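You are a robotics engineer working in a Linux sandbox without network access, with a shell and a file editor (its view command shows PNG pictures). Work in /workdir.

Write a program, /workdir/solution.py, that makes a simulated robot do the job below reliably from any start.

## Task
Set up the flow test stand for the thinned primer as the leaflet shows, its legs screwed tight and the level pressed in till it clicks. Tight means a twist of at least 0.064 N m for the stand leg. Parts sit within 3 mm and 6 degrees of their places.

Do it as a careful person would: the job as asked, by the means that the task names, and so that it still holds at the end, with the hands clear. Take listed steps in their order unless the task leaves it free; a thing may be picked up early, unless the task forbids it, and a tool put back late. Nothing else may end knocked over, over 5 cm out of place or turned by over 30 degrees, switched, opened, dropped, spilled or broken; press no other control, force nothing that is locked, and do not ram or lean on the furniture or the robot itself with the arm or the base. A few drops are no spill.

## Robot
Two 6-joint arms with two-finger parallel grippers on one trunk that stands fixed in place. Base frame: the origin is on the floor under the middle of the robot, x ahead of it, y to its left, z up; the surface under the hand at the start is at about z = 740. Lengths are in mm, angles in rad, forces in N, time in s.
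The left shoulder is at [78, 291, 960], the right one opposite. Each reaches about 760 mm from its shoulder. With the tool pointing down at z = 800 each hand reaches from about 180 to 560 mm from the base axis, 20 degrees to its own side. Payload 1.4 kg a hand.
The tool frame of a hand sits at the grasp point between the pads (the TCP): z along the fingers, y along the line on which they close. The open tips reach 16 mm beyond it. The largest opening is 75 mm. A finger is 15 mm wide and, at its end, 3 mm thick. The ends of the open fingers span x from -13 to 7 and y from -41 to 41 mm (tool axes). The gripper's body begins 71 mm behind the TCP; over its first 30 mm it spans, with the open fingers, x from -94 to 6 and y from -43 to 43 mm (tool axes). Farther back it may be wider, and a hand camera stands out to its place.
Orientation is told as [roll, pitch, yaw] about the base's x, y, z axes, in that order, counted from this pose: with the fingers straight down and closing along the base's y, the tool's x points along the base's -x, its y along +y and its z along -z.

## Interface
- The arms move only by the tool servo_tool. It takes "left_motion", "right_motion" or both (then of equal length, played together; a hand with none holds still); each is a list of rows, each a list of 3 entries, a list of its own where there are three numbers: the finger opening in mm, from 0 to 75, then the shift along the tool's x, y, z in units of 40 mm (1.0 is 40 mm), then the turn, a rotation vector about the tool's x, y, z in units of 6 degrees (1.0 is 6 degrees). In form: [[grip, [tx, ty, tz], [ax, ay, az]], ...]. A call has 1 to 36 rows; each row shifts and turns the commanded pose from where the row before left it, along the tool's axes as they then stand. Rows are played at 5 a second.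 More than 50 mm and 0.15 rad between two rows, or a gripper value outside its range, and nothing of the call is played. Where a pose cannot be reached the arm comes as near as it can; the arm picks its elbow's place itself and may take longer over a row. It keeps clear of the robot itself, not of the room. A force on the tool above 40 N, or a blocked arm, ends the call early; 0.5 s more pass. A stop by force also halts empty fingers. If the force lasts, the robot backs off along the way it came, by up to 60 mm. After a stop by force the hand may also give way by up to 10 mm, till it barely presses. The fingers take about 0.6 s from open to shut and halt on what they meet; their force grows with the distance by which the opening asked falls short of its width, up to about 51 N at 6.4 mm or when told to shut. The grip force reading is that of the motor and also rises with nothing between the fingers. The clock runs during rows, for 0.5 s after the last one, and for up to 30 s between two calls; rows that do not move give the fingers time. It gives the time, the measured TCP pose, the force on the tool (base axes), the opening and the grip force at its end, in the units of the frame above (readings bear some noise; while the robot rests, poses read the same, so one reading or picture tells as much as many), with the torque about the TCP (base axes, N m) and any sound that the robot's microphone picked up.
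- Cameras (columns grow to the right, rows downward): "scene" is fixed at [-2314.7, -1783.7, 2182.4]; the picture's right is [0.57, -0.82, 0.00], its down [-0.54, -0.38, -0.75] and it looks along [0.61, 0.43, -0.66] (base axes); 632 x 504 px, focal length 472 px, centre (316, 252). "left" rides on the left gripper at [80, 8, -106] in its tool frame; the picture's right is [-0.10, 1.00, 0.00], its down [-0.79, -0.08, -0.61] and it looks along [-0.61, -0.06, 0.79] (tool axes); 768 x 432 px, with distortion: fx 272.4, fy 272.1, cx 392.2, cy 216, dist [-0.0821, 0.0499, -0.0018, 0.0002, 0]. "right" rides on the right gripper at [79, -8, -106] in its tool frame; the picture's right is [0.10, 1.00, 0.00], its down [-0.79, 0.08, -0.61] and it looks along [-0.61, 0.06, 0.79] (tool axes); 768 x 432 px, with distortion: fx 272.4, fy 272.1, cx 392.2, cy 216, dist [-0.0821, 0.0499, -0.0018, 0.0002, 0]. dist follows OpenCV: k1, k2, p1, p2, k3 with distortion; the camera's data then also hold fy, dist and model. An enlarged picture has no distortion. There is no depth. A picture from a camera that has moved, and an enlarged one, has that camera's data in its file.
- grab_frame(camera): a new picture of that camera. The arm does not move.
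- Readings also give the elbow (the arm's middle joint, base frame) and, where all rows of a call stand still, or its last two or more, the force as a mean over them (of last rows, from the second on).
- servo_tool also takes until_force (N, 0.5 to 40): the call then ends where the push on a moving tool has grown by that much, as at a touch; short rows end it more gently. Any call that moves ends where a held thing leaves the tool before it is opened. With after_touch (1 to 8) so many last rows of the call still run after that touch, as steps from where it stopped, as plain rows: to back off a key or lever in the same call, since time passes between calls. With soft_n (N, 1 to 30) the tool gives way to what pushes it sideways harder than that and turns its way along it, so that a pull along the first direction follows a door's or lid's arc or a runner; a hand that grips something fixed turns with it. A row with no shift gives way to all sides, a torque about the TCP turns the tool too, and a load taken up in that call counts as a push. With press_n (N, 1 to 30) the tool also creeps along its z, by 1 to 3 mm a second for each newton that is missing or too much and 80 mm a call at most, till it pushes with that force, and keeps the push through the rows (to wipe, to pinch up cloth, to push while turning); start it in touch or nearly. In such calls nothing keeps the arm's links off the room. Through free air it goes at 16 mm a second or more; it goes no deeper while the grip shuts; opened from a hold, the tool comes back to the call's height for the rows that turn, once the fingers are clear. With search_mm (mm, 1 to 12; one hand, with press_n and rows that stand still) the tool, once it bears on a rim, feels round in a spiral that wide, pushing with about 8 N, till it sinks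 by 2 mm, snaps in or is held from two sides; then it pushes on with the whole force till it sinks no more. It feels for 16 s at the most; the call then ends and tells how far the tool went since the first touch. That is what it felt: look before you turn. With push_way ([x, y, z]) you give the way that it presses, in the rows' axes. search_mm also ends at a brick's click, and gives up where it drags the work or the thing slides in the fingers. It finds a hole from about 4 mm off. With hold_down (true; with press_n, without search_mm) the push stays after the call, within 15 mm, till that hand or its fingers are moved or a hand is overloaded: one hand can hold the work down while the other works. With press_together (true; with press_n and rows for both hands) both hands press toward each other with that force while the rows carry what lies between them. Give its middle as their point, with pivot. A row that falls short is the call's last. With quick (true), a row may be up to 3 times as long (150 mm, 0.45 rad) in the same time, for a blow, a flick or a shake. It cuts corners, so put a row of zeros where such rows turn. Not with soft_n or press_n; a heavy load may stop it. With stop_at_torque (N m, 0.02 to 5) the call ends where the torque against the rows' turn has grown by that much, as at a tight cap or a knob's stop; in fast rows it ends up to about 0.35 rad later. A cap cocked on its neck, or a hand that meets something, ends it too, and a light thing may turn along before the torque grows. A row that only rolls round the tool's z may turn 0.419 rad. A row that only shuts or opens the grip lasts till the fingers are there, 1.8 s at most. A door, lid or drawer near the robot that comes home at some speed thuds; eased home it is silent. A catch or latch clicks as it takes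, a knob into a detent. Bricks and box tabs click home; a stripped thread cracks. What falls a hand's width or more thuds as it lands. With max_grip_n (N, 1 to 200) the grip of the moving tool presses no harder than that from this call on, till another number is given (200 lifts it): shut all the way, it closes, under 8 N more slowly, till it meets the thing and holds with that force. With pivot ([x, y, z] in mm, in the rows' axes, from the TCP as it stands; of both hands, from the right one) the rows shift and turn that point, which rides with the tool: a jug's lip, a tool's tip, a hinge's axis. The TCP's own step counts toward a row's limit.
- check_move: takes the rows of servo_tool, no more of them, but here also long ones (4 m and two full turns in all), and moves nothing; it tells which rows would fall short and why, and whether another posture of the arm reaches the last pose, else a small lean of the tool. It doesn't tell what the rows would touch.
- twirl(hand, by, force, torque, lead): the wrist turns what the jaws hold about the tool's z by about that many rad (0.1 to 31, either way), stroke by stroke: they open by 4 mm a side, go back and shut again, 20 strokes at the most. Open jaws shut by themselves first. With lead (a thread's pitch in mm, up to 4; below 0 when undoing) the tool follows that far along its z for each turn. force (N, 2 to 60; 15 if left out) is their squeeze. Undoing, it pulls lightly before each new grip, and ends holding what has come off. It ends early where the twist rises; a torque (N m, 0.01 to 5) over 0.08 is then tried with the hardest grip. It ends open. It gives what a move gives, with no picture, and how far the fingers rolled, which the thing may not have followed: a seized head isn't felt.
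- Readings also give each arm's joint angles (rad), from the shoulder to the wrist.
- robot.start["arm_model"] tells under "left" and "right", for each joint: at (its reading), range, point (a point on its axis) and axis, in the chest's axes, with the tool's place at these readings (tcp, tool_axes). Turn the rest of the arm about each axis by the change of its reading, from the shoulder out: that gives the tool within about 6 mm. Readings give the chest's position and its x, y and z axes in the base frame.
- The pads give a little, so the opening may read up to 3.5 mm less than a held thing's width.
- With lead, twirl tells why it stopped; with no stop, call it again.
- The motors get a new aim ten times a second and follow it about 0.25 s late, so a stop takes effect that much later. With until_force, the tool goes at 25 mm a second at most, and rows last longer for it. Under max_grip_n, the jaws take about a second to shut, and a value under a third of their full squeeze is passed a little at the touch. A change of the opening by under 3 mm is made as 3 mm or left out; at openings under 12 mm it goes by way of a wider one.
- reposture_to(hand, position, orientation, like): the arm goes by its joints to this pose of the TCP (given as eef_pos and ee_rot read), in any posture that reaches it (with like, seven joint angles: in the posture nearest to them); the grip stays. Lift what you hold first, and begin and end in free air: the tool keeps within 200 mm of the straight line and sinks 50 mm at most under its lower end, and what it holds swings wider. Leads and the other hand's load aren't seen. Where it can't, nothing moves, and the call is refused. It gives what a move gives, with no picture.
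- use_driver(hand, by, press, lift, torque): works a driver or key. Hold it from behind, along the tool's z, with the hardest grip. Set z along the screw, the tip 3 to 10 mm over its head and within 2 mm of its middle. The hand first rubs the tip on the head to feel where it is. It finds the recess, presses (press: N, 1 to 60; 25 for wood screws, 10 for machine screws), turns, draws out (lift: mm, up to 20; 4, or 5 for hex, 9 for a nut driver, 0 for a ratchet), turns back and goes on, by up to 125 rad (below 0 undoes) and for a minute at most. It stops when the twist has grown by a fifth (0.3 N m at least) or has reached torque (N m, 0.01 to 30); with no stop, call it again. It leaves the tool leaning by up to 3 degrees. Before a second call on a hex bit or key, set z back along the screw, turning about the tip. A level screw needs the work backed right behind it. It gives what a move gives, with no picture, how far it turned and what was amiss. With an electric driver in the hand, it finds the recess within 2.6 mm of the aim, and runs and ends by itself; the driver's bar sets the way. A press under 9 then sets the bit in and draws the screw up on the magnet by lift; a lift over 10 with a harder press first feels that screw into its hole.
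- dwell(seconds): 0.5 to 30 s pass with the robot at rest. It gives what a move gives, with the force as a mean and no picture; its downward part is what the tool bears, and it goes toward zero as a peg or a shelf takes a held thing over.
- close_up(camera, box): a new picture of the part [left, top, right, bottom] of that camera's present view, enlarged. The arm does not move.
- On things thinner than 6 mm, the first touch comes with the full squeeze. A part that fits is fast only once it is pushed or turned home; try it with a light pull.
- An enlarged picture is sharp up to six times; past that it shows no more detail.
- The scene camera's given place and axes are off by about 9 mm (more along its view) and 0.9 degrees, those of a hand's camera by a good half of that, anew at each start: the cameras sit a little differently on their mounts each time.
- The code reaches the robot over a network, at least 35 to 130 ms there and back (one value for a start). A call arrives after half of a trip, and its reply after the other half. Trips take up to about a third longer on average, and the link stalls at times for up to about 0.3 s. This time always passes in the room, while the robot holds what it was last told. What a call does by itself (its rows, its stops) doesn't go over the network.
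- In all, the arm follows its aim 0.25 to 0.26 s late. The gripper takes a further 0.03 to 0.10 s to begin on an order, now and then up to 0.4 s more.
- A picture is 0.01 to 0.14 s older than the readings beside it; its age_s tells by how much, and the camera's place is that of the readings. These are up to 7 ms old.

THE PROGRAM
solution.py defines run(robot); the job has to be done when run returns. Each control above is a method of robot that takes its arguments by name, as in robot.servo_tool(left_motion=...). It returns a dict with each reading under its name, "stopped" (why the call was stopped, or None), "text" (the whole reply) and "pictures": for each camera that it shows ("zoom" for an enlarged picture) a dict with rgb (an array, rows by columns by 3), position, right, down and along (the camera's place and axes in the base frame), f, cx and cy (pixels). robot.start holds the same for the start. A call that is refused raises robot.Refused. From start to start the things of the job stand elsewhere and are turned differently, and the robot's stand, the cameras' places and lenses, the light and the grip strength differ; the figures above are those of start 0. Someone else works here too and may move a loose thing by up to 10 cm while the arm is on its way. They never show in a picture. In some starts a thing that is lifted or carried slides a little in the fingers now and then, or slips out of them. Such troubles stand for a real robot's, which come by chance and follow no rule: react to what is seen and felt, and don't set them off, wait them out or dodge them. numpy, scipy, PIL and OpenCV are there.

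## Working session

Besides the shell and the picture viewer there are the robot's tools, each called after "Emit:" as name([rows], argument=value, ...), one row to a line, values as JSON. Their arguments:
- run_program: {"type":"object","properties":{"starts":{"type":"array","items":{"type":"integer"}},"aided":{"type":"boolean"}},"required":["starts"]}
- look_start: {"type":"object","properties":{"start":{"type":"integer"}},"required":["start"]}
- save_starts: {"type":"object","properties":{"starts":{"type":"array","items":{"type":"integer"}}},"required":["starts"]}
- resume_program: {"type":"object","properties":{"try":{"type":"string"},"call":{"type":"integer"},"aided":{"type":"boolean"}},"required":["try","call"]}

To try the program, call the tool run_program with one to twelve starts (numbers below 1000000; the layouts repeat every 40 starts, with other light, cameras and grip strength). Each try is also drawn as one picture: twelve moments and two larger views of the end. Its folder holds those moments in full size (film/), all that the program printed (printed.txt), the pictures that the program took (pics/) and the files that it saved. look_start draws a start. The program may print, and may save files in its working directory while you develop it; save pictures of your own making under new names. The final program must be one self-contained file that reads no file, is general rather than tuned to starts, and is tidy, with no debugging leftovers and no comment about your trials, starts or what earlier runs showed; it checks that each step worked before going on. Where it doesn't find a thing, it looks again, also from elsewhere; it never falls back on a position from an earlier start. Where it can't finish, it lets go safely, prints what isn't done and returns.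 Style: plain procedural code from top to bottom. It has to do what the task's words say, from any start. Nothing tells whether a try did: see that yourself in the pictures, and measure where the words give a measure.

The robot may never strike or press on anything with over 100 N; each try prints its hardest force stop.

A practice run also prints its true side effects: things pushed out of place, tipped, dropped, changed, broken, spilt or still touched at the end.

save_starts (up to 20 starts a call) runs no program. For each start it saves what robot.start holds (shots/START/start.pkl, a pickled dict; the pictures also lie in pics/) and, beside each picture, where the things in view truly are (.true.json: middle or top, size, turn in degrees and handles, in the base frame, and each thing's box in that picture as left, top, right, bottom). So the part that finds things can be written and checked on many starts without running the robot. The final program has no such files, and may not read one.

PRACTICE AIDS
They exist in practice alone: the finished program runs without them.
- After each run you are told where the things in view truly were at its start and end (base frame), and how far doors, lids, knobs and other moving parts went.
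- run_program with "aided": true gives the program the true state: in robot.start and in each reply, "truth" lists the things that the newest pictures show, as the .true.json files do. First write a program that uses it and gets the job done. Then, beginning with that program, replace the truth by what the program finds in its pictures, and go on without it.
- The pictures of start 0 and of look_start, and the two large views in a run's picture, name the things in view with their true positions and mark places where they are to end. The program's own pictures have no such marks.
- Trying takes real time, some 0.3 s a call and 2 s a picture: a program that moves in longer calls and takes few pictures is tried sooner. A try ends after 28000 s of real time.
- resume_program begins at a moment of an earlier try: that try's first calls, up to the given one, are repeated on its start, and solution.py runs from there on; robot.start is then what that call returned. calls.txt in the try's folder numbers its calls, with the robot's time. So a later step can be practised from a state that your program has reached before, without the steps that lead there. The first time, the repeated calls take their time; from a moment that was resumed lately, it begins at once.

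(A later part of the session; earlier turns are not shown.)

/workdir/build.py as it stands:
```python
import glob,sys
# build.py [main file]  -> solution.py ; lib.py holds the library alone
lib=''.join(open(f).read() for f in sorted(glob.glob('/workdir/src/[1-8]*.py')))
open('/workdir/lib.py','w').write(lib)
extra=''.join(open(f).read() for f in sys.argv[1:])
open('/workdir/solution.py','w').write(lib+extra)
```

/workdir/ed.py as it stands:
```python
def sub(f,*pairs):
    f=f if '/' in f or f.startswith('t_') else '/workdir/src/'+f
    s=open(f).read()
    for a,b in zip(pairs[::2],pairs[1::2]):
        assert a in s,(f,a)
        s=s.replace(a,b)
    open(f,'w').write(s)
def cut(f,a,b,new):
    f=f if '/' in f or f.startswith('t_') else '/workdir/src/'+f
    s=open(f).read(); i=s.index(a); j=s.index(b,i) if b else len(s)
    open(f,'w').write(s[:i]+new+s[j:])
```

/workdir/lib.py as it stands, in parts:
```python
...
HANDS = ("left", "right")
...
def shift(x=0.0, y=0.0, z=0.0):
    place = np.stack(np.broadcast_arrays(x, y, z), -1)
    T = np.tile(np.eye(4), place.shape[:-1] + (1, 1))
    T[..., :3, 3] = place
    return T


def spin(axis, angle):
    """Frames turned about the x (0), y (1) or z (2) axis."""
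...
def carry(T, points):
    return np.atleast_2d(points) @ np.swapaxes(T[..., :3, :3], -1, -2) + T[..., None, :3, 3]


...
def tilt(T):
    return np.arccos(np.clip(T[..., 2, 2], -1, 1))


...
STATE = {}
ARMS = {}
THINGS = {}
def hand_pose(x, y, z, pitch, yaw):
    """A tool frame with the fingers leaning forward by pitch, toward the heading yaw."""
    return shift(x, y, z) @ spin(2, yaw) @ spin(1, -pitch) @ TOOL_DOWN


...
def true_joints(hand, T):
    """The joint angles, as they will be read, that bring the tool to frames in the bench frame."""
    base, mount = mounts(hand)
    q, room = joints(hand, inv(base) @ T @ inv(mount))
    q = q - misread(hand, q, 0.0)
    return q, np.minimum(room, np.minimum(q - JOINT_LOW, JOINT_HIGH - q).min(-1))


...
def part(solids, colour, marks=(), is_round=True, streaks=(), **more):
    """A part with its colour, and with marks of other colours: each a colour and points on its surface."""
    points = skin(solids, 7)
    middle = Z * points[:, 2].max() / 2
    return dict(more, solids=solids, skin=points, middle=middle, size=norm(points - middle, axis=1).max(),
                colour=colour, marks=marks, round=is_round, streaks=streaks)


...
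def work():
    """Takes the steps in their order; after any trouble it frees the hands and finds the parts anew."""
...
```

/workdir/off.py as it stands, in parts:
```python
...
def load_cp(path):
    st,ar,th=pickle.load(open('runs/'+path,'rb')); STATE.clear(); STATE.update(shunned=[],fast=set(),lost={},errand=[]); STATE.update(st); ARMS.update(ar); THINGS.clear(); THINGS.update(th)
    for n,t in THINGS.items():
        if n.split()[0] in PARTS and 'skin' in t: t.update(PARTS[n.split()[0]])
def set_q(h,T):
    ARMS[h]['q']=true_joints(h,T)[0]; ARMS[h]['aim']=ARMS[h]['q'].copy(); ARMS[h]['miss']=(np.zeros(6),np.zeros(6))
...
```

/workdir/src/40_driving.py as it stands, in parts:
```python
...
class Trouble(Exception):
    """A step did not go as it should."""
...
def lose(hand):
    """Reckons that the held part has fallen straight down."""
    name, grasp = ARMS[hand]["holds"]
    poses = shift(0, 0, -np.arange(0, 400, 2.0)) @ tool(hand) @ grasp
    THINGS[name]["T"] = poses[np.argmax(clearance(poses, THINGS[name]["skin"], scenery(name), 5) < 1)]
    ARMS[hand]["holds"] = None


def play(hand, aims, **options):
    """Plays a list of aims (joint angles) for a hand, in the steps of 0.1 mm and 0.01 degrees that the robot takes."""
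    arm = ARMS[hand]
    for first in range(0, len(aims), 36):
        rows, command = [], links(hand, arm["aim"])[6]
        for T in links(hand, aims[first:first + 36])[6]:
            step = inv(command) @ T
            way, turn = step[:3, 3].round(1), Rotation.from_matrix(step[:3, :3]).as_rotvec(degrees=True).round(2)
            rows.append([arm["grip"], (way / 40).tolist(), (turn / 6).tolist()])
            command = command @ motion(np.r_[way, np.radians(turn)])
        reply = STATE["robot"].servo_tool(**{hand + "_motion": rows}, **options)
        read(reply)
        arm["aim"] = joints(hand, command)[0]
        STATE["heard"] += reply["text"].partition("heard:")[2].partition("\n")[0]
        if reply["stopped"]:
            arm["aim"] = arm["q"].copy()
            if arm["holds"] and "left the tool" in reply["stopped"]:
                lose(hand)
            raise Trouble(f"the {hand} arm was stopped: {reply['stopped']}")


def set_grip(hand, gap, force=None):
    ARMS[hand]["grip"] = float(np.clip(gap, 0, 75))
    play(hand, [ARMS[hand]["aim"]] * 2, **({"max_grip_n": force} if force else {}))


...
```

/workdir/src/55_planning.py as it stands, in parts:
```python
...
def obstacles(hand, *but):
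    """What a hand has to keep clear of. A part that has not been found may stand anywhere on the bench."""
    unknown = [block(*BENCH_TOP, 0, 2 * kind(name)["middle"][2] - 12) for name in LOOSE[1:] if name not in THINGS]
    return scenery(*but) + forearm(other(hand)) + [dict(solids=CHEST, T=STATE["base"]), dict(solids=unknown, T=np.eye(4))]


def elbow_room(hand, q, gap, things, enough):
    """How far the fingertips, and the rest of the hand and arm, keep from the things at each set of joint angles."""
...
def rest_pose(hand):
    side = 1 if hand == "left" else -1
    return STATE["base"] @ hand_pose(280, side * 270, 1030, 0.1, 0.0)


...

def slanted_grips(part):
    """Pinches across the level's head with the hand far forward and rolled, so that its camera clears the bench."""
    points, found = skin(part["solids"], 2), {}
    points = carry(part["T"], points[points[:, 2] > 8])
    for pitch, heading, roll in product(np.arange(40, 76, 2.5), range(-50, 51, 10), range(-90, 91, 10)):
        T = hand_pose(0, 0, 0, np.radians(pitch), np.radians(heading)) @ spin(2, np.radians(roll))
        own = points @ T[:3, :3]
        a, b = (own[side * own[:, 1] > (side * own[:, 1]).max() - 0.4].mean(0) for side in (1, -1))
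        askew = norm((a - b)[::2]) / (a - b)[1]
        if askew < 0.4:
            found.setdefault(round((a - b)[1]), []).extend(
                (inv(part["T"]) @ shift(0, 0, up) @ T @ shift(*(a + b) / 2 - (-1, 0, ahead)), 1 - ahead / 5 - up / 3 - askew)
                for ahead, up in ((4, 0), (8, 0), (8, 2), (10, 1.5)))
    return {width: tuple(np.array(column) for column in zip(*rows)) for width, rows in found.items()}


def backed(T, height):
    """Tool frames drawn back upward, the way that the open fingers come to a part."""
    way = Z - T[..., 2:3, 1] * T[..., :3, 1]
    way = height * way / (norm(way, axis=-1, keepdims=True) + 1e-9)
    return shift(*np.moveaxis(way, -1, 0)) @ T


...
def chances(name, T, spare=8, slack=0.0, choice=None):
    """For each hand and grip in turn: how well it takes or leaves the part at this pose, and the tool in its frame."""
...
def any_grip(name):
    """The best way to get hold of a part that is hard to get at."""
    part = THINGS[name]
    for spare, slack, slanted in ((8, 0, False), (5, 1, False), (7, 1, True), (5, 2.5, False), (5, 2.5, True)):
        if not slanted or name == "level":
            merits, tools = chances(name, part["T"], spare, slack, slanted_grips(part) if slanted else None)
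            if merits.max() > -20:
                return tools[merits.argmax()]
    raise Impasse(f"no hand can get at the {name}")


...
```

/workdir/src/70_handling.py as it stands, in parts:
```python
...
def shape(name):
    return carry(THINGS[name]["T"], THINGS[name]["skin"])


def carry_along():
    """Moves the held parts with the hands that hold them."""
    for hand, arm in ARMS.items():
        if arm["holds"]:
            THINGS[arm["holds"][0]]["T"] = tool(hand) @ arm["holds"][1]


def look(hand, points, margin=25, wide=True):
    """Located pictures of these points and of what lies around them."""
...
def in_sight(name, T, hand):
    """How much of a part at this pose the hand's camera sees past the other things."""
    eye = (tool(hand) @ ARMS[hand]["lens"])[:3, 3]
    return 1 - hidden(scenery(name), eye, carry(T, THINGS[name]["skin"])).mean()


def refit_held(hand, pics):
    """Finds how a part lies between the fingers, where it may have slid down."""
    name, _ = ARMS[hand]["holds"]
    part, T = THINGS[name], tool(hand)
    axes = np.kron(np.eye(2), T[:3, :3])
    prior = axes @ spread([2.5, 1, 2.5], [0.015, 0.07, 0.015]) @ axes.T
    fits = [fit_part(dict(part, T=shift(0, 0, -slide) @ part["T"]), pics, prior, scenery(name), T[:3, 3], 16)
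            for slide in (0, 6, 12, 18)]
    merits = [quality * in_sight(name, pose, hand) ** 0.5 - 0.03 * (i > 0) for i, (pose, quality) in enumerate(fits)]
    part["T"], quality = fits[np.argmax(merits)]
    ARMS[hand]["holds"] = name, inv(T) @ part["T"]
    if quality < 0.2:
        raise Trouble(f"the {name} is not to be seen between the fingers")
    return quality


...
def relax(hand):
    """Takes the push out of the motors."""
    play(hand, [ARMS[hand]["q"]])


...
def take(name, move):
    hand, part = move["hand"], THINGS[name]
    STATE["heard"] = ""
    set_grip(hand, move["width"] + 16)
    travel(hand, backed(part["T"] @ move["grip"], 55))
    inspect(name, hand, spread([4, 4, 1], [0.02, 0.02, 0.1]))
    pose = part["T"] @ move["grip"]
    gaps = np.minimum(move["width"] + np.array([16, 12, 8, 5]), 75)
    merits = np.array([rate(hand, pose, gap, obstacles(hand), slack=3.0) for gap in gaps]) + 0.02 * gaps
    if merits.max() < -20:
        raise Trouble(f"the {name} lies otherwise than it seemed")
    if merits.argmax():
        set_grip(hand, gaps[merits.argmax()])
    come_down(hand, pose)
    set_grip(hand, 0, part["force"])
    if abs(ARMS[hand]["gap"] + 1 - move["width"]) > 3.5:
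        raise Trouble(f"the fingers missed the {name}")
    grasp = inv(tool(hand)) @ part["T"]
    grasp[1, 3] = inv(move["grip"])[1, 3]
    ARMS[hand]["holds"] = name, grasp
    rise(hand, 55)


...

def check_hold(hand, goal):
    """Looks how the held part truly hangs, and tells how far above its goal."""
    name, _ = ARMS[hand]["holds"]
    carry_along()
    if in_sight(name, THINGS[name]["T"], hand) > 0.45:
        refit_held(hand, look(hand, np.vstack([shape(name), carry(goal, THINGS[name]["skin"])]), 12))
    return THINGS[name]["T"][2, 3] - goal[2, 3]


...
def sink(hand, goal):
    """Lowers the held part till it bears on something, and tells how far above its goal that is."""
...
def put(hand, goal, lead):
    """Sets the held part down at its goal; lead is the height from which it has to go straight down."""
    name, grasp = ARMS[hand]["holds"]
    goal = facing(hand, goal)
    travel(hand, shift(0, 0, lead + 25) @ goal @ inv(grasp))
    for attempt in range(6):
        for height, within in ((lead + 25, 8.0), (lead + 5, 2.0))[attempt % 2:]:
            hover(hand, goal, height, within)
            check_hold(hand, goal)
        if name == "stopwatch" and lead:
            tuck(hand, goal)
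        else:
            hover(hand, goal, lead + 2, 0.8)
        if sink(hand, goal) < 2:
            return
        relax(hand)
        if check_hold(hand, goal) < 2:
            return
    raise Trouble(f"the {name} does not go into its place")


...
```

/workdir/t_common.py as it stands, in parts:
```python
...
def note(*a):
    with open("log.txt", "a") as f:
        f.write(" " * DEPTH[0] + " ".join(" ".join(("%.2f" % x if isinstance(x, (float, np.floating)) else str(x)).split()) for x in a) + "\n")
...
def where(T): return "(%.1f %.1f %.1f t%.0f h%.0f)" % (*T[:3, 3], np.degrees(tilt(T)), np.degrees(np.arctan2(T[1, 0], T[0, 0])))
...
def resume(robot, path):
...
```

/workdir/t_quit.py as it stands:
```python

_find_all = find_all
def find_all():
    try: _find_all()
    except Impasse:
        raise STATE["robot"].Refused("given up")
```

```bash
cd /workdir && grep -h -A2 "take beaker .* 2 p" runs/04[135]*/log.txt | grep took | cut -c1-140 | head -5; python3 - <<'EOF'
from ed import *
sub('src/40_driving.py','''            if arm["holds"] and "left the tool" in reply["stopped"]:
                lose(hand)
''','''            if arm["holds"] and "left the tool" in reply["stopped"]:
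                set_grip(hand, 0)
                if arm["gap"] < 0.8:
                    lose(hand)
''')
cut('src/55_planning.py','def slanted_grips(part):','def backed(','''def slanted_grips(part):
    """Pinches across the level's head with the hand far forward and rolled, so that its camera clears the bench."""
    x, y, z = carry(part["T"], (0, 0, 14.5))[0]
    pitch, heading, roll, ahead, up = (grid.ravel() for grid in np.meshgrid(
        np.radians(np.arange(45, 66, 2.5)), np.radians(np.arange(-50, 51, 5)), np.radians(np.arange(-65, 66, 5)),
        (7.0, 10.0), np.arange(0, 11, 2.0)))
    T = hand_pose(x, y, z + up, pitch, heading) @ spin(2, roll) @ shift(0, 0, -ahead)
    return {22: (inv(part["T"]) @ T, 8 - up - 0.8 * ahead - 16 * T[:, 2, 1] ** 2)}


''')
sub('src/55_planning.py','''    for spare, slack, slanted in ((8, 0, False), (5, 1, False), (7, 1, True), (5, 2.5, False), (5, 2.5, True)):
        if not slanted or name == "level":
            merits, tools = chances(name, part["T"], spare, slack, slanted_grips(part) if slanted else None)
            if merits.max() > -20:
                return tools[merits.argmax()]
''','''    for spare, slack, slanted in ((8, 0, False), (5, 1, False), (7, 1, True), (5, 2.5, False), (5, 2.5, True)):
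        if not slanted or name == "level":
            merits, tools = chances(name, part["T"], spare, slack, slanted_grips(part) if slanted else None)
            if merits.max() > -20:
                return dict(tools[merits.argmax()], slanted=slanted)
''')
sub('src/70_handling.py','''    set_grip(hand, 0, part["force"])
    if abs(ARMS[hand]["gap"] + 1 - move["width"]) > 3.5:
''','''    # A slanted pinch is gentle, and holds the part however it turns between the fingers.
    force, leeway = (10, 17) if move.get("slanted") else (part["force"], 3.5)
    set_grip(hand, 0, force)
    if abs(ARMS[hand]["gap"] + 1 - move["width"]) > leeway:
'''.replace('leeway','latitude'),
'''    part["T"], quality = fits[np.argmax(merits)]
    ARMS[hand]["holds"] = name, inv(T) @ part["T"]
    if quality < 0.2:
        raise Trouble(f"the {name} is not to be seen between the fingers")
    return quality
''','''    pose, quality = fits[np.argmax(merits)]
    if quality >= 0.2:
        part["T"], ARMS[hand]["holds"] = pose, (name, inv(T) @ pose)
    return quality
''',
'''def check_hold(hand, goal):
    """Looks how the held part truly hangs, and tells how far above its goal."""
    name, _ = ARMS[hand]["holds"]
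    carry_along()
    if in_sight(name, THINGS[name]["T"], hand) > 0.45:
        refit_held(hand, look(hand, np.vstack([shape(name), carry(goal, THINGS[name]["skin"])]), 12))
''','''def check_hold(hand, goal, exact):
    """Looks how the held part truly hangs, and tells how far above its goal."""
    name, _ = ARMS[hand]["holds"]
    carry_along()
    if in_sight(name, THINGS[name]["T"], hand) > 0.45:
        pics = look(hand, np.vstack([shape(name), carry(goal, THINGS[name]["skin"])]), 12)
        if refit_held(hand, pics) < 0.2 and exact:
            raise Trouble(f"the {name} is not to be seen between the fingers")
''',
'''    """Sets the held part down at its goal; lead is the height from which it has to go straight down."""
''','''    """Sets the held part down at its goal; lead is the height from which it has to go straight into a fit, if any."""
''',
'''            check_hold(hand, goal)
        if name''','''            check_hold(hand, goal, lead > 0)
        if name''',
'''        if sink(hand, goal) < 2:
            return
        relax(hand)
        if check_hold(hand, goal) < 2:
''','''        if sink(hand, goal) < 2 or not lead:
            return
        relax(hand)
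        if check_hold(hand, goal, True) < 2:
''')
EOF
python3 build.py; cat > far2.py <<'EOF'
from off import *
from pl import desc
for cp in ('043_start19/cp_30.pkl','043_start19/cp_82.pkl','045_start29/cp_69.pkl','045_start29/cp_30.pkl'):
    load_cp(cp); STATE['whim']=0; STATE['shunned']=[]
    for h in HANDS: set_q(h,rest_pose(h))
    P=THINGS['level']; t=time.time()
    try: m=any_grip('level')
    except Trouble as e: print(cp,e); continue
    T=P['T']@m['grip']; c=carry(P['T'],(0,0,14.5))[0]; own=carry(inv(T),c)[0]
    tips,body=elbow_room(m['hand'],true_joints(m['hand'],T[None])[0],29,obstacles(m['hand']),(3.5,15))
    print(cp,m['hand'],m['slanted'],'tau %.0f pitch %.0f'%(np.degrees(np.arcsin(T[2,1])),180-np.degrees(tilt(T))),'head in tool',own,tips,body,true_joints(m['hand'],T)[1],'%.1fs'%(time.time()-t))
EOF
python3 far2.py
```

```text
  took F [-0.3 -0.7 -1.3] M [ 0. -0.02 -0.01] lean [ -2. -14. -12. 4. -4. -1.] gap 3.0 24N
  took F [ 0.3 1. -1. ] M [ 0.03 -0.03 0. ] lean [ -2. -13. -9. 10. 1. 2.] gap 3.0 19N
  took F [-1.5 1.2 -1.4] M [-0.01 -0.03 0. ] lean [ -6. -14. -11. 7. 1. -3.] gap 4.0 16N
  took F [-0.5 -0.1 -1.3] M [-0.02 0. -0.01] lean [ -3. -14. -10. -0. 2. 5.] gap 3.5 12N
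  took F [-0.1 0. -1. ] M [ 0. -0.01 0.03] lean [ 3. -15. -10. 4. 3. 5.] gap 4.0 19N
043_start19/cp_30.pkl left True tau 27 pitch 52 head in tool [ 1.3  -0.91 11.22] [1.06] [4.51] 0.10344119394386975 8.5s
043_start19/cp_82.pkl left True tau 32 pitch 55 head in tool [ 5.02 -4.21 14.59] [-0.11] [4.95] 0.04109570971955301 4.7s
045_start29/cp_69.pkl no hand can get at the level
045_start29/cp_30.pkl right False tau 2 pitch 45 head in tool [ 5.48  0.   13.74] [3.5] [2.49] 0.15841548609835931 0.3s
```

```bash
cd /workdir && python3 - <<'EOF'
from ed import *
cut('src/55_planning.py','def slanted_grips(part):','def backed(','''def slanted_grips(part):
    """Pinches across the level's head with the hand far forward and rolled, so that its camera clears the bench."""
    pitch, heading, roll, ahead, up = (grid.ravel() for grid in np.meshgrid(
        np.radians(np.arange(45, 66, 2.5)), np.radians(np.arange(-50, 51, 5)), np.radians(np.arange(-65, 66, 5)),
        (7.0, 10.0), np.arange(0, 17, 2.0)))
    T = hand_pose(*carry(part["T"], (0, 0, 14.5))[0], pitch, heading) @ spin(2, roll) @ shift(0, 0, -ahead)
    return {22: (inv(part["T"]) @ backed(T, up[:, None]), 8 - up - 0.8 * ahead - 16 * T[:, 2, 1] ** 2)}


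''')
EOF
python3 build.py; python3 far2.py
```

```text
043_start19/cp_30.pkl left True tau 27 pitch 52 head in tool [ 2.92 -0.    9.73] [0.8] [3.63] 0.08389259824322992 16.4s
043_start19/cp_82.pkl left True tau 32 pitch 55 head in tool [ 5.9  0.  12.4] [1.] [2.03] 0.04174362428930323 9.1s
045_start29/cp_69.pkl left True tau -25 pitch 48 head in tool [ 6.66 -0.   17.46] [0.49] [5.61] 0.05640536195398149 20.3s
045_start29/cp_30.pkl right False tau 2 pitch 45 head in tool [ 5.48  0.   13.74] [3.5] [2.49] 0.15841548609835931 0.3s
```

```bash
cd /workdir && cat > t_far2.py <<'EOF'

def bring(*a):
    note("next: bring", a[0], "level at", where(THINGS["level"]["T"]))
    raise STATE["robot"].Refused("enough")
def run(robot):
    t = round(robot.start["time"])
    resume(robot, {34: "043_start19/cp_30.pkl", 175: "043_start19/cp_82.pkl", 137: "045_start29/cp_69.pkl"}[min((34, 175, 137), key=lambda a: abs(a - t))])
    try:
        work()
    except (Trouble, robot.Refused) as why:
        note("end", why)
EOF
python3 build.py t_common.py t_far2.py
```

```text
(no output)
```

Emit:
resume_program(try="045_start29", call=69)

```text
start 29: the program ran to its end; ended at 277 s after 70 calls; force stops 0; side effects: none; picture: runs/052_start29/film.png
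truly, at the start (base frame, mm): catch beaker middle [430.0, 124.0, 770.0], turned 175.0 degrees; cup ring middle [590.0, 290.0, 763.0], turned -90.0 degrees; flow cup middle [477.0, -256.0, 773.0], turned -125.0 degrees; paint sieve middle [392.0, -58.0, 754.0], turned 117.0 degrees; stopwatch middle [419.0, 33.0, 749.0], turned 60.0 degrees; stand leg middle [430.0, 340.0, 808.0], turned -90.0 degrees; stand leg middle [430.0, 290.0, 808.0], turned -90.0 degrees; stand leg middle [430.0, 240.0, 808.0], turned -90.0 degrees; bubble level middle [685.0, -79.0, 750.0], turned -180.0 degrees; nozzle seal middle [425.0, -360.0, 757.0], turned -90.0 degrees; air cap middle [500.0, -355.0, 767.0], turned -90.0 degrees
truly, at the end (base frame, mm): catch beaker middle [430.0, 124.0, 770.0], turned 175.0 degrees; cup ring middle [590.0, 290.0, 763.0], turned -90.0 degrees; flow cup middle [477.0, -256.0, 773.0], turned -125.0 degrees; paint sieve middle [392.0, -58.0, 754.0], turned 117.0 degrees; stopwatch middle [419.0, 33.0, 749.0], turned 60.0 degrees; stand leg middle [430.0, 340.0, 808.0], turned -90.0 degrees; stand leg middle [430.0, 290.0, 808.0], turned -90.0 degrees; stand leg middle [430.0, 240.0, 808.0], turned -90.0 degrees; bubble level middle [388.0, 458.0, 750.0], turned 162.0 degrees; nozzle seal middle [425.0, -360.0, 757.0], turned -90.0 degrees; valve stem middle [425.0, -430.0, 773.0], turned -90.0 degrees; air cap middle [500.0, -355.0, 767.0], turned -90.0 degrees; valve spring middle [425.0, -495.0, 764.0], turned -90.0 degrees; air baffle middle [500.0, -425.0, 752.0], turned -90.0 degrees; paint nozzle middle [500.0, -495.0, 767.0], turned -90.0 degrees; air filter middle [585.0, -375.0, 767.0], turned -90.0 degrees
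```

Emit:
resume_program(try="043_start19", call=82)

```text
start 19: the program ran to its end; ended at 322 s after 66 calls; force stops 0; side effects: none; picture: runs/053_start19/film.png
truly, at the start (base frame, mm): catch beaker middle [429.0, 63.0, 770.0], turned 16.0 degrees; cup ring middle [590.0, 240.0, 763.0], turned -90.0 degrees; flow cup middle [402.0, -45.0, 773.0], turned 64.0 degrees; paint sieve middle [631.0, -298.0, 754.0], turned -20.0 degrees; stopwatch middle [409.0, -307.0, 749.0], turned -65.0 degrees; stand leg middle [430.0, 290.0, 808.0], turned -90.0 degrees; stand leg middle [430.0, 240.0, 808.0], turned -90.0 degrees; stand leg middle [430.0, 190.0, 808.0], turned -90.0 degrees; bubble level middle [703.0, 23.0, 750.0], turned -169.0 degrees; nozzle seal middle [425.0, -410.0, 757.0], turned -90.0 degrees; air cap middle [500.0, -405.0, 767.0], turned -90.0 degrees; valve stem middle [425.0, -480.0, 773.0], turned -90.0 degrees
truly, at the end (base frame, mm): catch beaker middle [429.0, 63.0, 770.0], turned 16.0 degrees; cup ring middle [590.0, 240.0, 763.0], turned -90.0 degrees; flow cup middle [402.0, -45.0, 773.0], turned 64.0 degrees; paint sieve middle [631.0, -298.0, 754.0], turned -20.0 degrees; stopwatch middle [409.0, -307.0, 749.0], turned -65.0 degrees; stand leg middle [430.0, 290.0, 808.0], turned -90.0 degrees; stand leg middle [430.0, 240.0, 808.0], turned -90.0 degrees; stand leg middle [430.0, 190.0, 808.0], turned -90.0 degrees; bubble level middle [469.0, 120.0, 751.0], turned -32.0 degrees; nozzle seal middle [425.0, -410.0, 757.0], turned -90.0 degrees; valve stem middle [425.0, -480.0, 773.0], turned -90.0 degrees; air cap middle [500.0, -405.0, 767.0], turned -90.0 degrees; air baffle middle [500.0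, -475.0, 752.0], turned -90.0 degrees; leaflet middle [845.0, -33.0, 873.0], turned -87.0 degrees; valve spring middle [425.0, -545.0, 764.0], turned -90.0 degrees; air filter middle [585.0, -425.0, 767.0], turned -90.0 degrees
```

Emit:
resume_program(try="043_start19", call=30)

```text
start 19: the program ran to its end; ended at 113 s after 34 calls; force stops 0; side effects: none; picture: runs/054_start19/film.png
truly, at the start (base frame, mm): catch beaker middle [429.0, 63.0, 770.0], turned 16.0 degrees; cup ring middle [590.0, 240.0, 763.0], turned -90.0 degrees; flow cup middle [402.0, -45.0, 773.0], turned 64.0 degrees; paint sieve middle [631.0, -298.0, 754.0], turned -20.0 degrees; stopwatch middle [409.0, -307.0, 749.0], turned -65.0 degrees; stand leg middle [430.0, 290.0, 808.0], turned -90.0 degrees; stand leg middle [430.0, 240.0, 808.0], turned -90.0 degrees; stand leg middle [430.0, 190.0, 808.0], turned -90.0 degrees; bubble level middle [703.0, 23.0, 750.0], turned -169.0 degrees; nozzle seal middle [425.0, -410.0, 757.0], turned -90.0 degrees; air cap middle [500.0, -405.0, 767.0], turned -90.0 degrees; valve stem middle [425.0, -480.0, 773.0], turned -90.0 degrees
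truly, at the end (base frame, mm): catch beaker middle [429.0, 63.0, 770.0], turned 16.0 degrees; cup ring middle [590.0, 240.0, 763.0], turned -90.0 degrees; flow cup middle [402.0, -45.0, 773.0], turned 64.0 degrees; paint sieve middle [631.0, -298.0, 754.0], turned -20.0 degrees; stopwatch middle [409.0, -307.0, 749.0], turned -65.0 degrees; stand leg middle [430.0, 290.0, 808.0], turned -90.0 degrees; stand leg middle [430.0, 240.0, 808.0], turned -90.0 degrees; stand leg middle [430.0, 190.0, 808.0], turned -90.0 degrees; bubble level middle [391.0, 400.0, 750.0], turned -109.0 degrees; nozzle seal middle [425.0, -410.0, 757.0], turned -90.0 degrees; valve stem middle [425.0, -480.0, 773.0], turned -90.0 degrees; air cap middle [500.0, -405.0, 767.0], turned -90.0 degrees; air baffle middle [500.0, -475.0, 752.0], turned -90.0 degrees; valve spring middle [425.0, -545.0, 764.0], turned -90.0 degrees; air filter middle [585.0, -425.0, 767.0], turned -90.0 degrees; paint nozzle middle [500.0, -545.0, 767.0], turned -90.0 degrees
```

```bash
cd /workdir && ./lg 052; ./lg 053; ./lg 054
```

```text
/workdir/runs/052_start29
 fetch level c69 t138
  take level left 22 p44 h15 grip at [ 8. 5. -1.] VIA c70 t147
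   inspect level [0.65 0.55] (113.3 -87.5 20.9 t180 h180) moved [-1. -0.4 -0.1 0. -0. -0. ] pic 0
  TROUBLE in take the left arm was stopped: stopped in row 4 (left hand): the held thing left the tool; the commanded pose is now the measured one c87 t193 
free_hands c87 t193
 lay_down left c89 t197
   put (-161.5 345.1 17.1 t110 h-172) p-15 h5 c89 t197
   held level 0.10 moved [0. 0. 0. 0. 0. 0.] (-158.0 343.4 42.8 t111 h-173) pic 1
   held level 0.10 moved [0. 0. 0. 0. 0. 0.] (-162.1 345.2 22.0 t110 h-172) pic 2
   sink 3.43 in 1 [0.7 1.1 3.4 0.3 0.1 0. ] F [0.8 0.8 8.8] M [ 0. 0.07 -0.03] lean [ 2. 26. 14. -14. -14. -8.] gap 6.3 47N
 back_out left [40. 0. 12. 2. -5. -1.] [24.2]
find_all c107 t225
 gone: level
  peer [-191. 358. 10.] c129 t256
 search level (-191.7 359.6 20.1 t178 h180) 7s
placed: []
== checkpoint found c139 t276
 next: bring leg 1 level at (-191.4 358.1 21.0 t180 h180)
 end enough
/workdir/runs/053_start19
 fetch level c82 t176
  take level left 22 p52 h-60 grip at [-15. 2. 14.] VIA c83 t184
   inspect level [0.49 0.4 ] (127.4 -27.2 2.9 t50 h-7) moved [-0.1 0.3 -0. -0. -0. -0. ] pic 0
  took F [-0.8 0.9 -0.4] M [-0.01 0. -0.02] lean [ -3. -19. -11. 5. 3. -0.] gap 11.2 14N
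  lay_down left c97 t218
    put (-119.1 64.8 11.0 t90 h30) p25 h-29 c97 t218
    held level 0.09 moved [0. 0. 0. 0. 0. 0.] (-120.8 68.8 33.7 t90 h147) pic 1
    held level 0.09 moved [0. 0. 0. 0. 0. 0.] (-119.7 64.4 16.1 t90 h-46) pic 2
    sink -0.44 in 1 [ 0.6 -0.5 -0.4 0.1 0. 0.1] F [-0.8 -0.2 0.4] M [-0.02 0. -0.03] lean [ 6. 16. -4. -9. -6. 5.] gap 11.2 14N
    poor fit level 0.09 (-119.5 61.2 10.4 t91 h-150) pic 3
   TROUBLE in inspect the level is not where it should be c115 t242 
free_hands c115 t242
find_all c115 t242
 gone: level
  peer [-110. 66. 10.] c137 t272
 search level (-116.2 61.1 10.9 t90 h-123) 37s
 poor fit level 0.26 (-116.9 60.9 11.0 t90 h-123) pic 6
placed: []
== checkpoint found c148 t322
 next: bring leg 1 level at (-116.9 60.9 11.0 t90 h-123)
 end enough
/workdir/runs/054_start19
 fetch level c30 t34
  take level left 22 p50 h-58 grip at [-6. 2. 22.] VIA c32 t44
   inspect level [0.54 0.54] (125.1 -28.6 0.0 t0 h-0) moved [ 1.2 -1.2 0. -0. -0. -0. ] pic 0
  took F [ 2.7 -1.5 0.4] M [0.03 0.04 0. ] lean [ 1. -18. 6. -6. -3. 4.] gap 23.5 12N
  lay_down left c43 t80
    put (-190.0 349.9 0.0 t0 h60) p50 h1 c43 t80
    held level 0.46 moved [-0.7 -0.4 -0.5 1.4 0.1 -1.5] (-194.7 347.0 23.6 t3 h60) pic 1
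    held level 0.47 moved [-0. -0.1 -0. 0.2 0.2 -0.2] (-188.3 349.6 5.0 t1 h60) pic 2
    sink 0.97 in 4 [ 3. -0.5 1. -0. -0.2 -0.2] F [ 0.4 -0.2 2.1] M [-0.01 -0.03 -0.02] lean [ 3. 16. 12. 24. 3. -10.] gap 23.5 12N
   inspect level [0.54 0.52] (-187.3 351.0 -0.0 t0 h60) moved [ 0.2 0.9 -0. -0. 0. 0. ] pic 3
== checkpoint leg 1 c64 t112
 next: bring leg 1 level at (-187.3 351.0 -0.0 t0 h60)
 end enough
```

```bash
cd /workdir && python3 - <<'EOF'
from ed import *
sub('src/40_driving.py','''                set_grip(hand, 0)
                if arm["gap"] < 0.8:''','''                set_grip(hand, 0, THINGS[arm["holds"][0]]["force"])
                if arm["gap"] < 0.8:''')
EOF
python3 build.py t_common.py t_quit.py
```

```text
(no output)
```

Emit:
run_program(starts=[5,12,17,18,19,23,25,29])

```text
start 5: the program ran to its end; ended at 1176 s after 669 calls; force stops 0; side effects: none; picture: runs/055_start5/film.png
truly, at the start (base frame, mm): catch beaker middle [252.0, 152.0, 770.0], turned -111.0 degrees; cup ring middle [490.0, 240.0, 763.0], turned -90.0 degrees; flow cup middle [343.0, 68.0, 773.0], turned 62.0 degrees; paint sieve middle [363.0, -300.0, 754.0], turned 9.0 degrees; stopwatch middle [290.0, -82.0, 749.0], turned 8.0 degrees; stand leg middle [330.0, 290.0, 808.0], turned -90.0 degrees; stand leg middle [330.0, 240.0, 808.0], turned -90.0 degrees; stand leg middle [330.0, 190.0, 808.0], turned -90.0 degrees; nozzle seal middle [325.0, -410.0, 757.0], turned -90.0 degrees; air cap middle [400.0, -405.0, 767.0], turned -90.0 degrees; air filter middle [485.0, -425.0, 767.0], turned -90.0 degrees; valve stem middle [325.0, -480.0, 773.0], turned -90.0 degrees; leaflet middle [692.0, -63.0, 873.0], turned -92.0 degrees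; air baffle middle [400.0, -475.0, 752.0], turned -90.0 degrees
truly, at the end (base frame, mm): catch beaker middle [481.0, 50.0, 782.0], turned 149.0 degrees; cup ring middle [481.0, 50.0, 868.0], turned -90.0 degrees; flow cup middle [481.0, 50.0, 853.0], turned 47.0 degrees; paint sieve middle [481.0, 51.0, 888.0], turned 54.0 degrees; stopwatch middle [485.0, -54.0, 761.0], turned -91.0 degrees; stand leg middle [457.0, 99.0, 814.0], turned -120.0 degrees; stand leg middle [457.0, 1.0, 814.0], turned -120.0 degrees; stand leg middle [534.0, 50.0, 814.0], turned -30.0 degrees; bubble level middle [433.0, 50.0, 875.0], turned 105.0 degrees; nozzle seal middle [325.0, -410.0, 757.0], turned -90.0 degrees; air cap middle [400.0, -405.0, 767.0], turned -90.0 degrees; valve stem middle [325.0, -480.0, 773.0], turned -90.0 degrees; air baffle middle [400.0, -475.0, 752.0], turned -90.0 degrees; air filter middle [485.0, -425.0, 767.0], turned -90.0 degrees; valve spring middle [325.0, -545.0, 764.0], turned -90.0 degrees; paint nozzle middle [400.0, -545.0, 767.0], turned -90.0 degrees

start 12: the program ran to its end; ended at 1079 s after 604 calls; force stops 0; side effects: none; picture: runs/055_start12/film.png
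truly, at the start (base frame, mm): catch beaker middle [418.0, 49.0, 770.0], turned 51.0 degrees; cup ring middle [540.0, 190.0, 763.0], turned -90.0 degrees; flow cup middle [598.0, -177.0, 773.0], turned 12.0 degrees; paint sieve middle [452.0, -180.0, 757.0], turned 79.0 degrees; stopwatch middle [352.0, -142.0, 749.0], turned 166.0 degrees; stand leg middle [380.0, 240.0, 808.0], turned -90.0 degrees; stand leg middle [380.0, 190.0, 808.0], turned -90.0 degrees; stand leg middle [380.0, 140.0, 808.0], turned -90.0 degrees; bubble level middle [437.0, -340.0, 750.0], turned -177.0 degrees; nozzle seal middle [375.0, -460.0, 757.0], turned -90.0 degrees; air cap middle [450.0, -455.0, 767.0], turned -90.0 degrees; valve stem middle [375.0, -530.0, 773.0], turned -90.0 degrees; air filter middle [535.0, -475.0, 767.0], turned -90.0 degrees; air baffle middle [450.0, -525.0, 752.0], turned -90.0 degrees; valve spring middle [375.0, -595.0, 764.0], turned -90.0 degrees
truly, at the end (base frame, mm): catch beaker middle [530.0, 0.0, 782.0], turned 39.0 degrees; cup ring middle [531.0, 0.0, 868.0], turned -90.0 degrees; flow cup middle [531.0, -1.0, 853.0], turned 42.0 degrees; paint sieve middle [531.0, 0.0, 888.0], turned 63.0 degrees; stopwatch middle [535.0, -105.0, 761.0], turned -90.0 degrees; stand leg middle [507.0, 49.0, 814.0], turned -105.0 degrees; stand leg middle [507.0, -49.0, 814.0], turned -120.0 degrees; stand leg middle [584.0, 0.0, 814.0], turned -120.0 degrees; bubble level middle [483.0, 0.0, 875.0], turned -117.0 degrees; nozzle seal middle [375.0, -460.0, 757.0], turned -90.0 degrees; air cap middle [450.0, -455.0, 767.0], turned -90.0 degrees; valve stem middle [375.0, -530.0, 773.0], turned -90.0 degrees; air baffle middle [450.0, -525.0, 752.0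], turned -90.0 degrees; air filter middle [535.0, -475.0, 767.0], turned -90.0 degrees; valve spring middle [375.0, -595.0, 764.0], turned -90.0 degrees

start 17: the program crashed; ended at 1144 s after 677 calls; force stops 0; side effects: flow ring is still touched; picture: runs/055_start17/film.png
truly, at the start (base frame, mm): catch beaker middle [427.0, 18.0, 770.0], turned 69.0 degrees; cup ring middle [590.0, 190.0, 763.0], turned -90.0 degrees; flow cup middle [687.0, -1.0, 766.0], turned 143.0 degrees; paint sieve middle [364.0, -313.0, 754.0], turned 128.0 degrees; stopwatch middle [444.0, -117.0, 749.0], turned 96.0 degrees; stand leg middle [430.0, 240.0, 808.0], turned -90.0 degrees; stand leg middle [430.0, 190.0, 808.0], turned -90.0 degrees; stand leg middle [430.0, 140.0, 808.0], turned -90.0 degrees; bubble level middle [527.0, -158.0, 750.0], turned -90.0 degrees; nozzle seal middle [425.0, -460.0, 757.0], turned -90.0 degrees; air cap middle [500.0, -455.0, 767.0], turned -90.0 degrees
truly, at the end (base frame, mm): catch beaker middle [580.0, 0.0, 782.0], turned 98.0 degrees; cup ring middle [580.0, 0.0, 880.0], turned -91.0 degrees; flow cup middle [451.0, -350.0, 773.0], turned 174.0 degrees; paint sieve middle [364.0, -313.0, 754.0], turned 128.0 degrees; stopwatch middle [584.0, -104.0, 761.0], turned -90.0 degrees; stand leg middle [557.0, 49.0, 814.0], turned -105.0 degrees; stand leg middle [557.0, -49.0, 814.0], turned -120.0 degrees; stand leg middle [634.0, 0.0, 814.0], turned -120.0 degrees; bubble level middle [527.0, -158.0, 750.0], turned -90.0 degrees; leaflet middle [856.0, -16.0, 873.0], turned -89.0 degrees; nozzle seal middle [425.0, -460.0, 757.0], turned -90.0 degrees; air cap middle [500.0, -455.0, 767.0], turned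 -90.0 degrees; valve stem middle [425.0, -530.0, 773.0], turned -90.0 degrees; air baffle middle [500.0, -525.0, 752.0], turned -90.0 degrees; valve spring middle [425.0, -595.0, 764.0], turned -90.0 degrees
cent call last):
  File "solution.py", line 1998, in run
    work()
    ~~~~^^
  File "solution.py", line 1983, in work
    advance()
    ~~~~~~~^^
  File "solution.py", line 2071, in outer
    r = inner(*a, **k)
  File "solution.py", line 1967, in advance
    bring(name, place, goals, lead)
    ~~~~~^^^^^^^^^^^^^^^^^^^^^^^^^^
  File "solution.py", line 2071, in outer
    r = inner(*a, **k)
  File "solution.py", line 1861, in bring
    put(move["hand"], move["goal"], lead if move["final"] else 0)
    ~~~^^^^^^^^^^^^^^^^^^^^^^^^^^^^^^^^^^^^^^^^^^^^^^^^^^^^^^^^^^
  File "solution.py", line 2071, in outer
    r = inner(*a, **k)
  File "solution.py", line 1532, in put
    relax(hand)
    ~~~~~^^^^^^
  File "solution.py", line 1412, in relax
    play(hand, [ARMS[hand]["q"]])
    ~~~~^^^^^^^^^^^^^^^^^^^^^^^^^
  File "solution.py", line 556, in play
    reply = STATE["robot"].servo_tool(**{hand + "_motion": rows}, **options)
  File "solution.py", line 2056, in call
    r = getattr(self.robot, name)(**k)
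           ~~~~~~~~~~~~^^
Refused: row 1 steps farther than a row can; nothing moved

During handling of the above exception, another exception occurred:

Traceback (most recent call last):
  File "solution.py", line 2001, in run
    free_hands()
    ~~~~~~~~~~^^
  File "solution.py", line 2071, in outer
    r = inner(*a, **k)
  File "solution.py", line 1585, in free_hands
    rise(hand, 60)
    ~~~~^^^^^^^^^^
  File "solution.py", line 1429, in rise
    follow(hand, line(hand, part[-1]), speed)
    ~~~~~~^^^^^^^^^^^^^^^^^^^^^^^^^^^^^^^^^^^
  File "solution.py", line 585, in follow
    play(hand, aims + aims[-1:])
    ~~~~^^^^^^^^^^^^^^^^^^^^^^^^
  File "solution.py", line 556, in play
    reply = STATE["robot"].servo_tool(**{hand + "_motion": rows}, **options)
  File "solution.py", line 2056, in call
    r = getattr(self.robot, name)(**k)
Refused: row 1 steps farther than a row can; nothing moved

start 18: the program ran to its end; ended at 1032 s after 579 calls; force stops 0; side effects: none; picture: runs/055_start18/film.png
truly, at the start (base frame, mm): catch beaker middle [308.0, 205.0, 770.0], turned 7.0 degrees; cup ring middle [490.0, 340.0, 763.0], turned -90.0 degrees; flow cup middle [598.0, 29.0, 766.0], turned -76.0 degrees; paint sieve middle [427.0, -194.0, 754.0], turned 178.0 degrees; stopwatch middle [331.0, 110.0, 749.0], turned 133.0 degrees; stand leg middle [330.0, 390.0, 808.0], turned -90.0 degrees; stand leg middle [330.0, 340.0, 808.0], turned -90.0 degrees; stand leg middle [330.0, 290.0, 808.0], turned -90.0 degrees; bubble level middle [368.0, 203.0, 750.0], turned 33.0 degrees; nozzle seal middle [325.0, -310.0, 757.0], turned -90.0 degrees; air cap middle [400.0, -305.0, 767.0], turned -90.0 degrees; valve stem middle [325.0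, -380.0, 773.0], turned -90.0 degrees; air filter middle [485.0, -325.0, 767.0], turned -90.0 degrees; air baffle middle [400.0, -375.0, 752.0], turned -90.0 degrees
truly, at the end (base frame, mm): catch beaker middle [480.0, 149.0, 782.0], turned 15.0 degrees; cup ring middle [481.0, 150.0, 868.0], turned -90.0 degrees; flow cup middle [481.0, 150.0, 853.0], turned -60.0 degrees; paint sieve middle [482.0, 150.0, 888.0], turned -151.0 degrees; stopwatch middle [484.0, 46.0, 761.0], turned -90.0 degrees; stand leg middle [457.0, 199.0, 814.0], turned -135.0 degrees; stand leg middle [457.0, 101.0, 814.0], turned -135.0 degrees; stand leg middle [534.0, 150.0, 814.0], turned -105.0 degrees; bubble level middle [433.0, 150.0, 875.0], turned 48.0 degrees; nozzle seal middle [325.0, -310.0, 757.0], turned -90.0 degrees; valve stem middle [325.0, -380.0, 773.0], turned -90.0 degrees; air cap middle [400.0, -305.0, 767.0], turned -90.0 degrees; air baffle middle [400.0, -375.0, 752.0], turned -90.0 degrees; valve spring middle [325.0, -445.0, 764.0], turned -90.0 degrees; air filter middle [485.0, -325.0, 767.0], turned -90.0 degrees; paint nozzle middle [400.0, -445.0, 767.0], turned -90.0 degrees

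start 19: the program ran to its end; ended at 1267 s after 744 calls; force stops 0; side effects: none; picture: runs/055_start19/film.png
truly, at the start (base frame, mm): catch beaker middle [429.0, 63.0, 770.0], turned 16.0 degrees; cup ring middle [590.0, 240.0, 763.0], turned -90.0 degrees; flow cup middle [402.0, -45.0, 773.0], turned 64.0 degrees; paint sieve middle [631.0, -298.0, 754.0], turned -20.0 degrees; stopwatch middle [409.0, -307.0, 749.0], turned -65.0 degrees; stand leg middle [430.0, 290.0, 808.0], turned -90.0 degrees; stand leg middle [430.0, 240.0, 808.0], turned -90.0 degrees; stand leg middle [430.0, 190.0, 808.0], turned -90.0 degrees; bubble level middle [703.0, 23.0, 750.0], turned -169.0 degrees; nozzle seal middle [425.0, -410.0, 757.0], turned -90.0 degrees; air cap middle [500.0, -405.0, 767.0], turned -90.0 degrees; valve stem middle [425.0, -480.0, 773.0], turned -90.0 degrees
truly, at the end (base frame, mm): catch beaker middle [580.0, 51.0, 782.0], turned 2.0 degrees; cup ring middle [581.0, 50.0, 868.0], turned -90.0 degrees; flow cup middle [581.0, 50.0, 853.0], turned 93.0 degrees; paint sieve middle [581.0, 50.0, 888.0], turned 25.0 degrees; stopwatch middle [586.0, -56.0, 761.0], turned -90.0 degrees; stand leg middle [557.0, 99.0, 814.0], turned -120.0 degrees; stand leg middle [557.0, 1.0, 814.0], turned -120.0 degrees; stand leg middle [634.0, 50.0, 814.0], turned -105.0 degrees; bubble level middle [533.0, 50.0, 875.0], turned -168.0 degrees; nozzle seal middle [425.0, -410.0, 757.0], turned -90.0 degrees; valve stem middle [425.0, -480.0, 773.0], turned -90.0 degrees; air cap middle [500.0, -405.0, 767.0], turned -90.0 degrees; air baffle middle [500.0, -475.0, 752.0], turned -90.0 degrees; valve spring middle [425.0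, -545.0, 764.0], turned -90.0 degrees; air filter middle [585.0, -425.0, 767.0], turned -90.0 degrees; paint nozzle middle [500.0, -545.0, 767.0], turned -90.0 degrees

start 23: the program ran to its end; ended at 1220 s after 740 calls; force stops 0; side effects: none; picture: runs/055_start23/film.png
truly, at the start (base frame, mm): catch beaker middle [400.0, 39.0, 770.0], turned -26.0 degrees; cup ring middle [590.0, 190.0, 763.0], turned -90.0 degrees; flow cup middle [647.0, -171.0, 773.0], turned 11.0 degrees; paint sieve middle [479.0, -186.0, 758.0], turned 179.0 degrees; stopwatch middle [472.0, -60.0, 749.0], turned -175.0 degrees; stand leg middle [430.0, 240.0, 808.0], turned -90.0 degrees; stand leg middle [430.0, 190.0, 808.0], turned -90.0 degrees; stand leg middle [430.0, 140.0, 808.0], turned -90.0 degrees; bubble level middle [483.0, -379.0, 750.0], turned 175.0 degrees; nozzle seal middle [425.0, -460.0, 757.0], turned -90.0 degrees; air cap middle [500.0, -455.0, 767.0], turned -90.0 degrees; valve stem middle [425.0, -530.0, 773.0], turned -90.0 degrees; air filter middle [585.0, -475.0, 767.0], turned -90.0 degrees; air baffle middle [500.0, -525.0, 752.0], turned -90.0 degrees
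truly, at the end (base frame, mm): catch beaker middle [579.0, 0.0, 782.0], turned 4.0 degrees; cup ring middle [581.0, 0.0, 868.0], turned -90.0 degrees; flow cup middle [581.0, 0.0, 853.0], turned 26.0 degrees; paint sieve middle [581.0, 0.0, 888.0], turned 164.0 degrees; stopwatch middle [584.0, -105.0, 761.0], turned -90.0 degrees; stand leg middle [557.0, 49.0, 814.0], turned -105.0 degrees; stand leg middle [557.0, -49.0, 814.0], turned -120.0 degrees; stand leg middle [634.0, 0.0, 814.0], turned -105.0 degrees; bubble level middle [533.0, 0.0, 875.0], turned -124.0 degrees; nozzle seal middle [425.0, -460.0, 757.0], turned -90.0 degrees; air cap middle [500.0, -455.0, 767.0], turned -90.0 degrees; valve stem middle [425.0, -530.0, 773.0], turned -90.0 degrees; air baffle middle [500.0, -525.0, 752.0], turned -90.0 degrees; valve spring middle [425.0, -595.0, 764.0], turned -90.0 degrees

start 25: the program ran to its end; ended at 1815 s after 1019 calls; force stops 0; side effects: none; picture: runs/055_start25/film.png
truly, at the start (base frame, mm): catch beaker middle [437.0, -17.0, 770.0], turned 17.0 degrees; cup ring middle [590.0, 190.0, 763.0], turned -90.0 degrees; flow cup middle [497.0, -158.0, 773.0], turned 105.0 degrees; paint sieve middle [606.0, -352.0, 754.0], turned 86.0 degrees; stopwatch middle [417.0, -99.0, 749.0], turned -2.0 degrees; stand leg middle [430.0, 240.0, 808.0], turned -90.0 degrees; stand leg middle [430.0, 190.0, 808.0], turned -90.0 degrees; stand leg middle [430.0, 140.0, 808.0], turned -90.0 degrees; bubble level middle [413.0, -320.0, 750.0], turned 144.0 degrees; nozzle seal middle [425.0, -460.0, 757.0], turned -90.0 degrees; air cap middle [500.0, -455.0, 767.0], turned -90.0 degrees; valve stem middle [425.0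, -530.0, 773.0], turned -90.0 degrees; air baffle middle [500.0, -525.0, 752.0], turned -90.0 degrees; air filter middle [585.0, -475.0, 767.0], turned -90.0 degrees; valve spring middle [425.0, -595.0, 764.0], turned -90.0 degrees
truly, at the end (base frame, mm): catch beaker middle [581.0, 0.0, 782.0], turned -17.0 degrees; cup ring middle [581.0, 0.0, 868.0], turned -90.0 degrees; flow cup middle [581.0, 0.0, 853.0], turned 125.0 degrees; paint sieve middle [581.0, 0.0, 888.0], turned 128.0 degrees; stopwatch middle [585.0, -105.0, 761.0], turned -90.0 degrees; stand leg middle [557.0, 49.0, 814.0], turned -105.0 degrees; stand leg middle [557.0, -49.0, 814.0], turned -105.0 degrees; stand leg middle [634.0, 0.0, 814.0], turned -153.0 degrees; bubble level middle [533.0, 0.0, 875.0], turned -102.0 degrees; nozzle seal middle [425.0, -460.0, 757.0], turned -90.0 degrees; air cap middle [500.0, -455.0, 767.0], turned -90.0 degrees; valve stem middle [425.0, -530.0, 773.0], turned -90.0 degrees; air baffle middle [500.0, -525.0, 752.0], turned -90.0 degrees

start 29: the program ran to its end; ended at 1069 s after 530 calls; force stops 0; side effects: none; picture: runs/055_start29/film.png
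truly, at the start (base frame, mm): catch beaker middle [430.0, 124.0, 770.0], turned 175.0 degrees; cup ring middle [590.0, 290.0, 763.0], turned -90.0 degrees; flow cup middle [477.0, -256.0, 773.0], turned -125.0 degrees; paint sieve middle [392.0, -58.0, 754.0], turned 117.0 degrees; stopwatch middle [419.0, 33.0, 749.0], turned 60.0 degrees; stand leg middle [430.0, 340.0, 808.0], turned -90.0 degrees; stand leg middle [430.0, 290.0, 808.0], turned -90.0 degrees; stand leg middle [430.0, 240.0, 808.0], turned -90.0 degrees; bubble level middle [685.0, -79.0, 750.0], turned -180.0 degrees; nozzle seal middle [425.0, -360.0, 757.0], turned -90.0 degrees; air cap middle [500.0, -355.0, 767.0], turned -90.0 degrees
truly, at the end (base frame, mm): catch beaker middle [430.0, 124.0, 770.0], turned 175.0 degrees; cup ring middle [590.0, 290.0, 763.0], turned -90.0 degrees; flow cup middle [477.0, -256.0, 773.0], turned -125.0 degrees; paint sieve middle [392.0, -58.0, 754.0], turned 117.0 degrees; stopwatch middle [586.0, -2.0, 769.0], turned -90.0 degrees; stand leg middle [557.0, 149.0, 814.0], turned -120.0 degrees; stand leg middle [557.0, 51.0, 814.0], turned -120.0 degrees; stand leg middle [634.0, 100.0, 814.0], turned -105.0 degrees; bubble level middle [390.0, -250.0, 750.0], turned -179.0 degrees; nozzle seal middle [425.0, -360.0, 757.0], turned -90.0 degrees; valve stem middle [425.0, -430.0, 773.0], turned -90.0 degrees; air cap middle [500.0, -355.0, 767.0], turned -90.0 degrees; valve spring middle [425.0, -495.0, 764.0], turned -90.0 degrees; air baffle middle [500.0, -425.0, 752.0], turned -90.0 degrees; paint nozzle middle [500.0, -495.0, 767.0], turned -90.0 degrees; air filter middle [585.0, -375.0, 767.0], turned -90.0 degrees
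Stopped, because no hand can get at the stopwatch. Not done: stopwatch, beaker, ring, level, cup, sieve.
```

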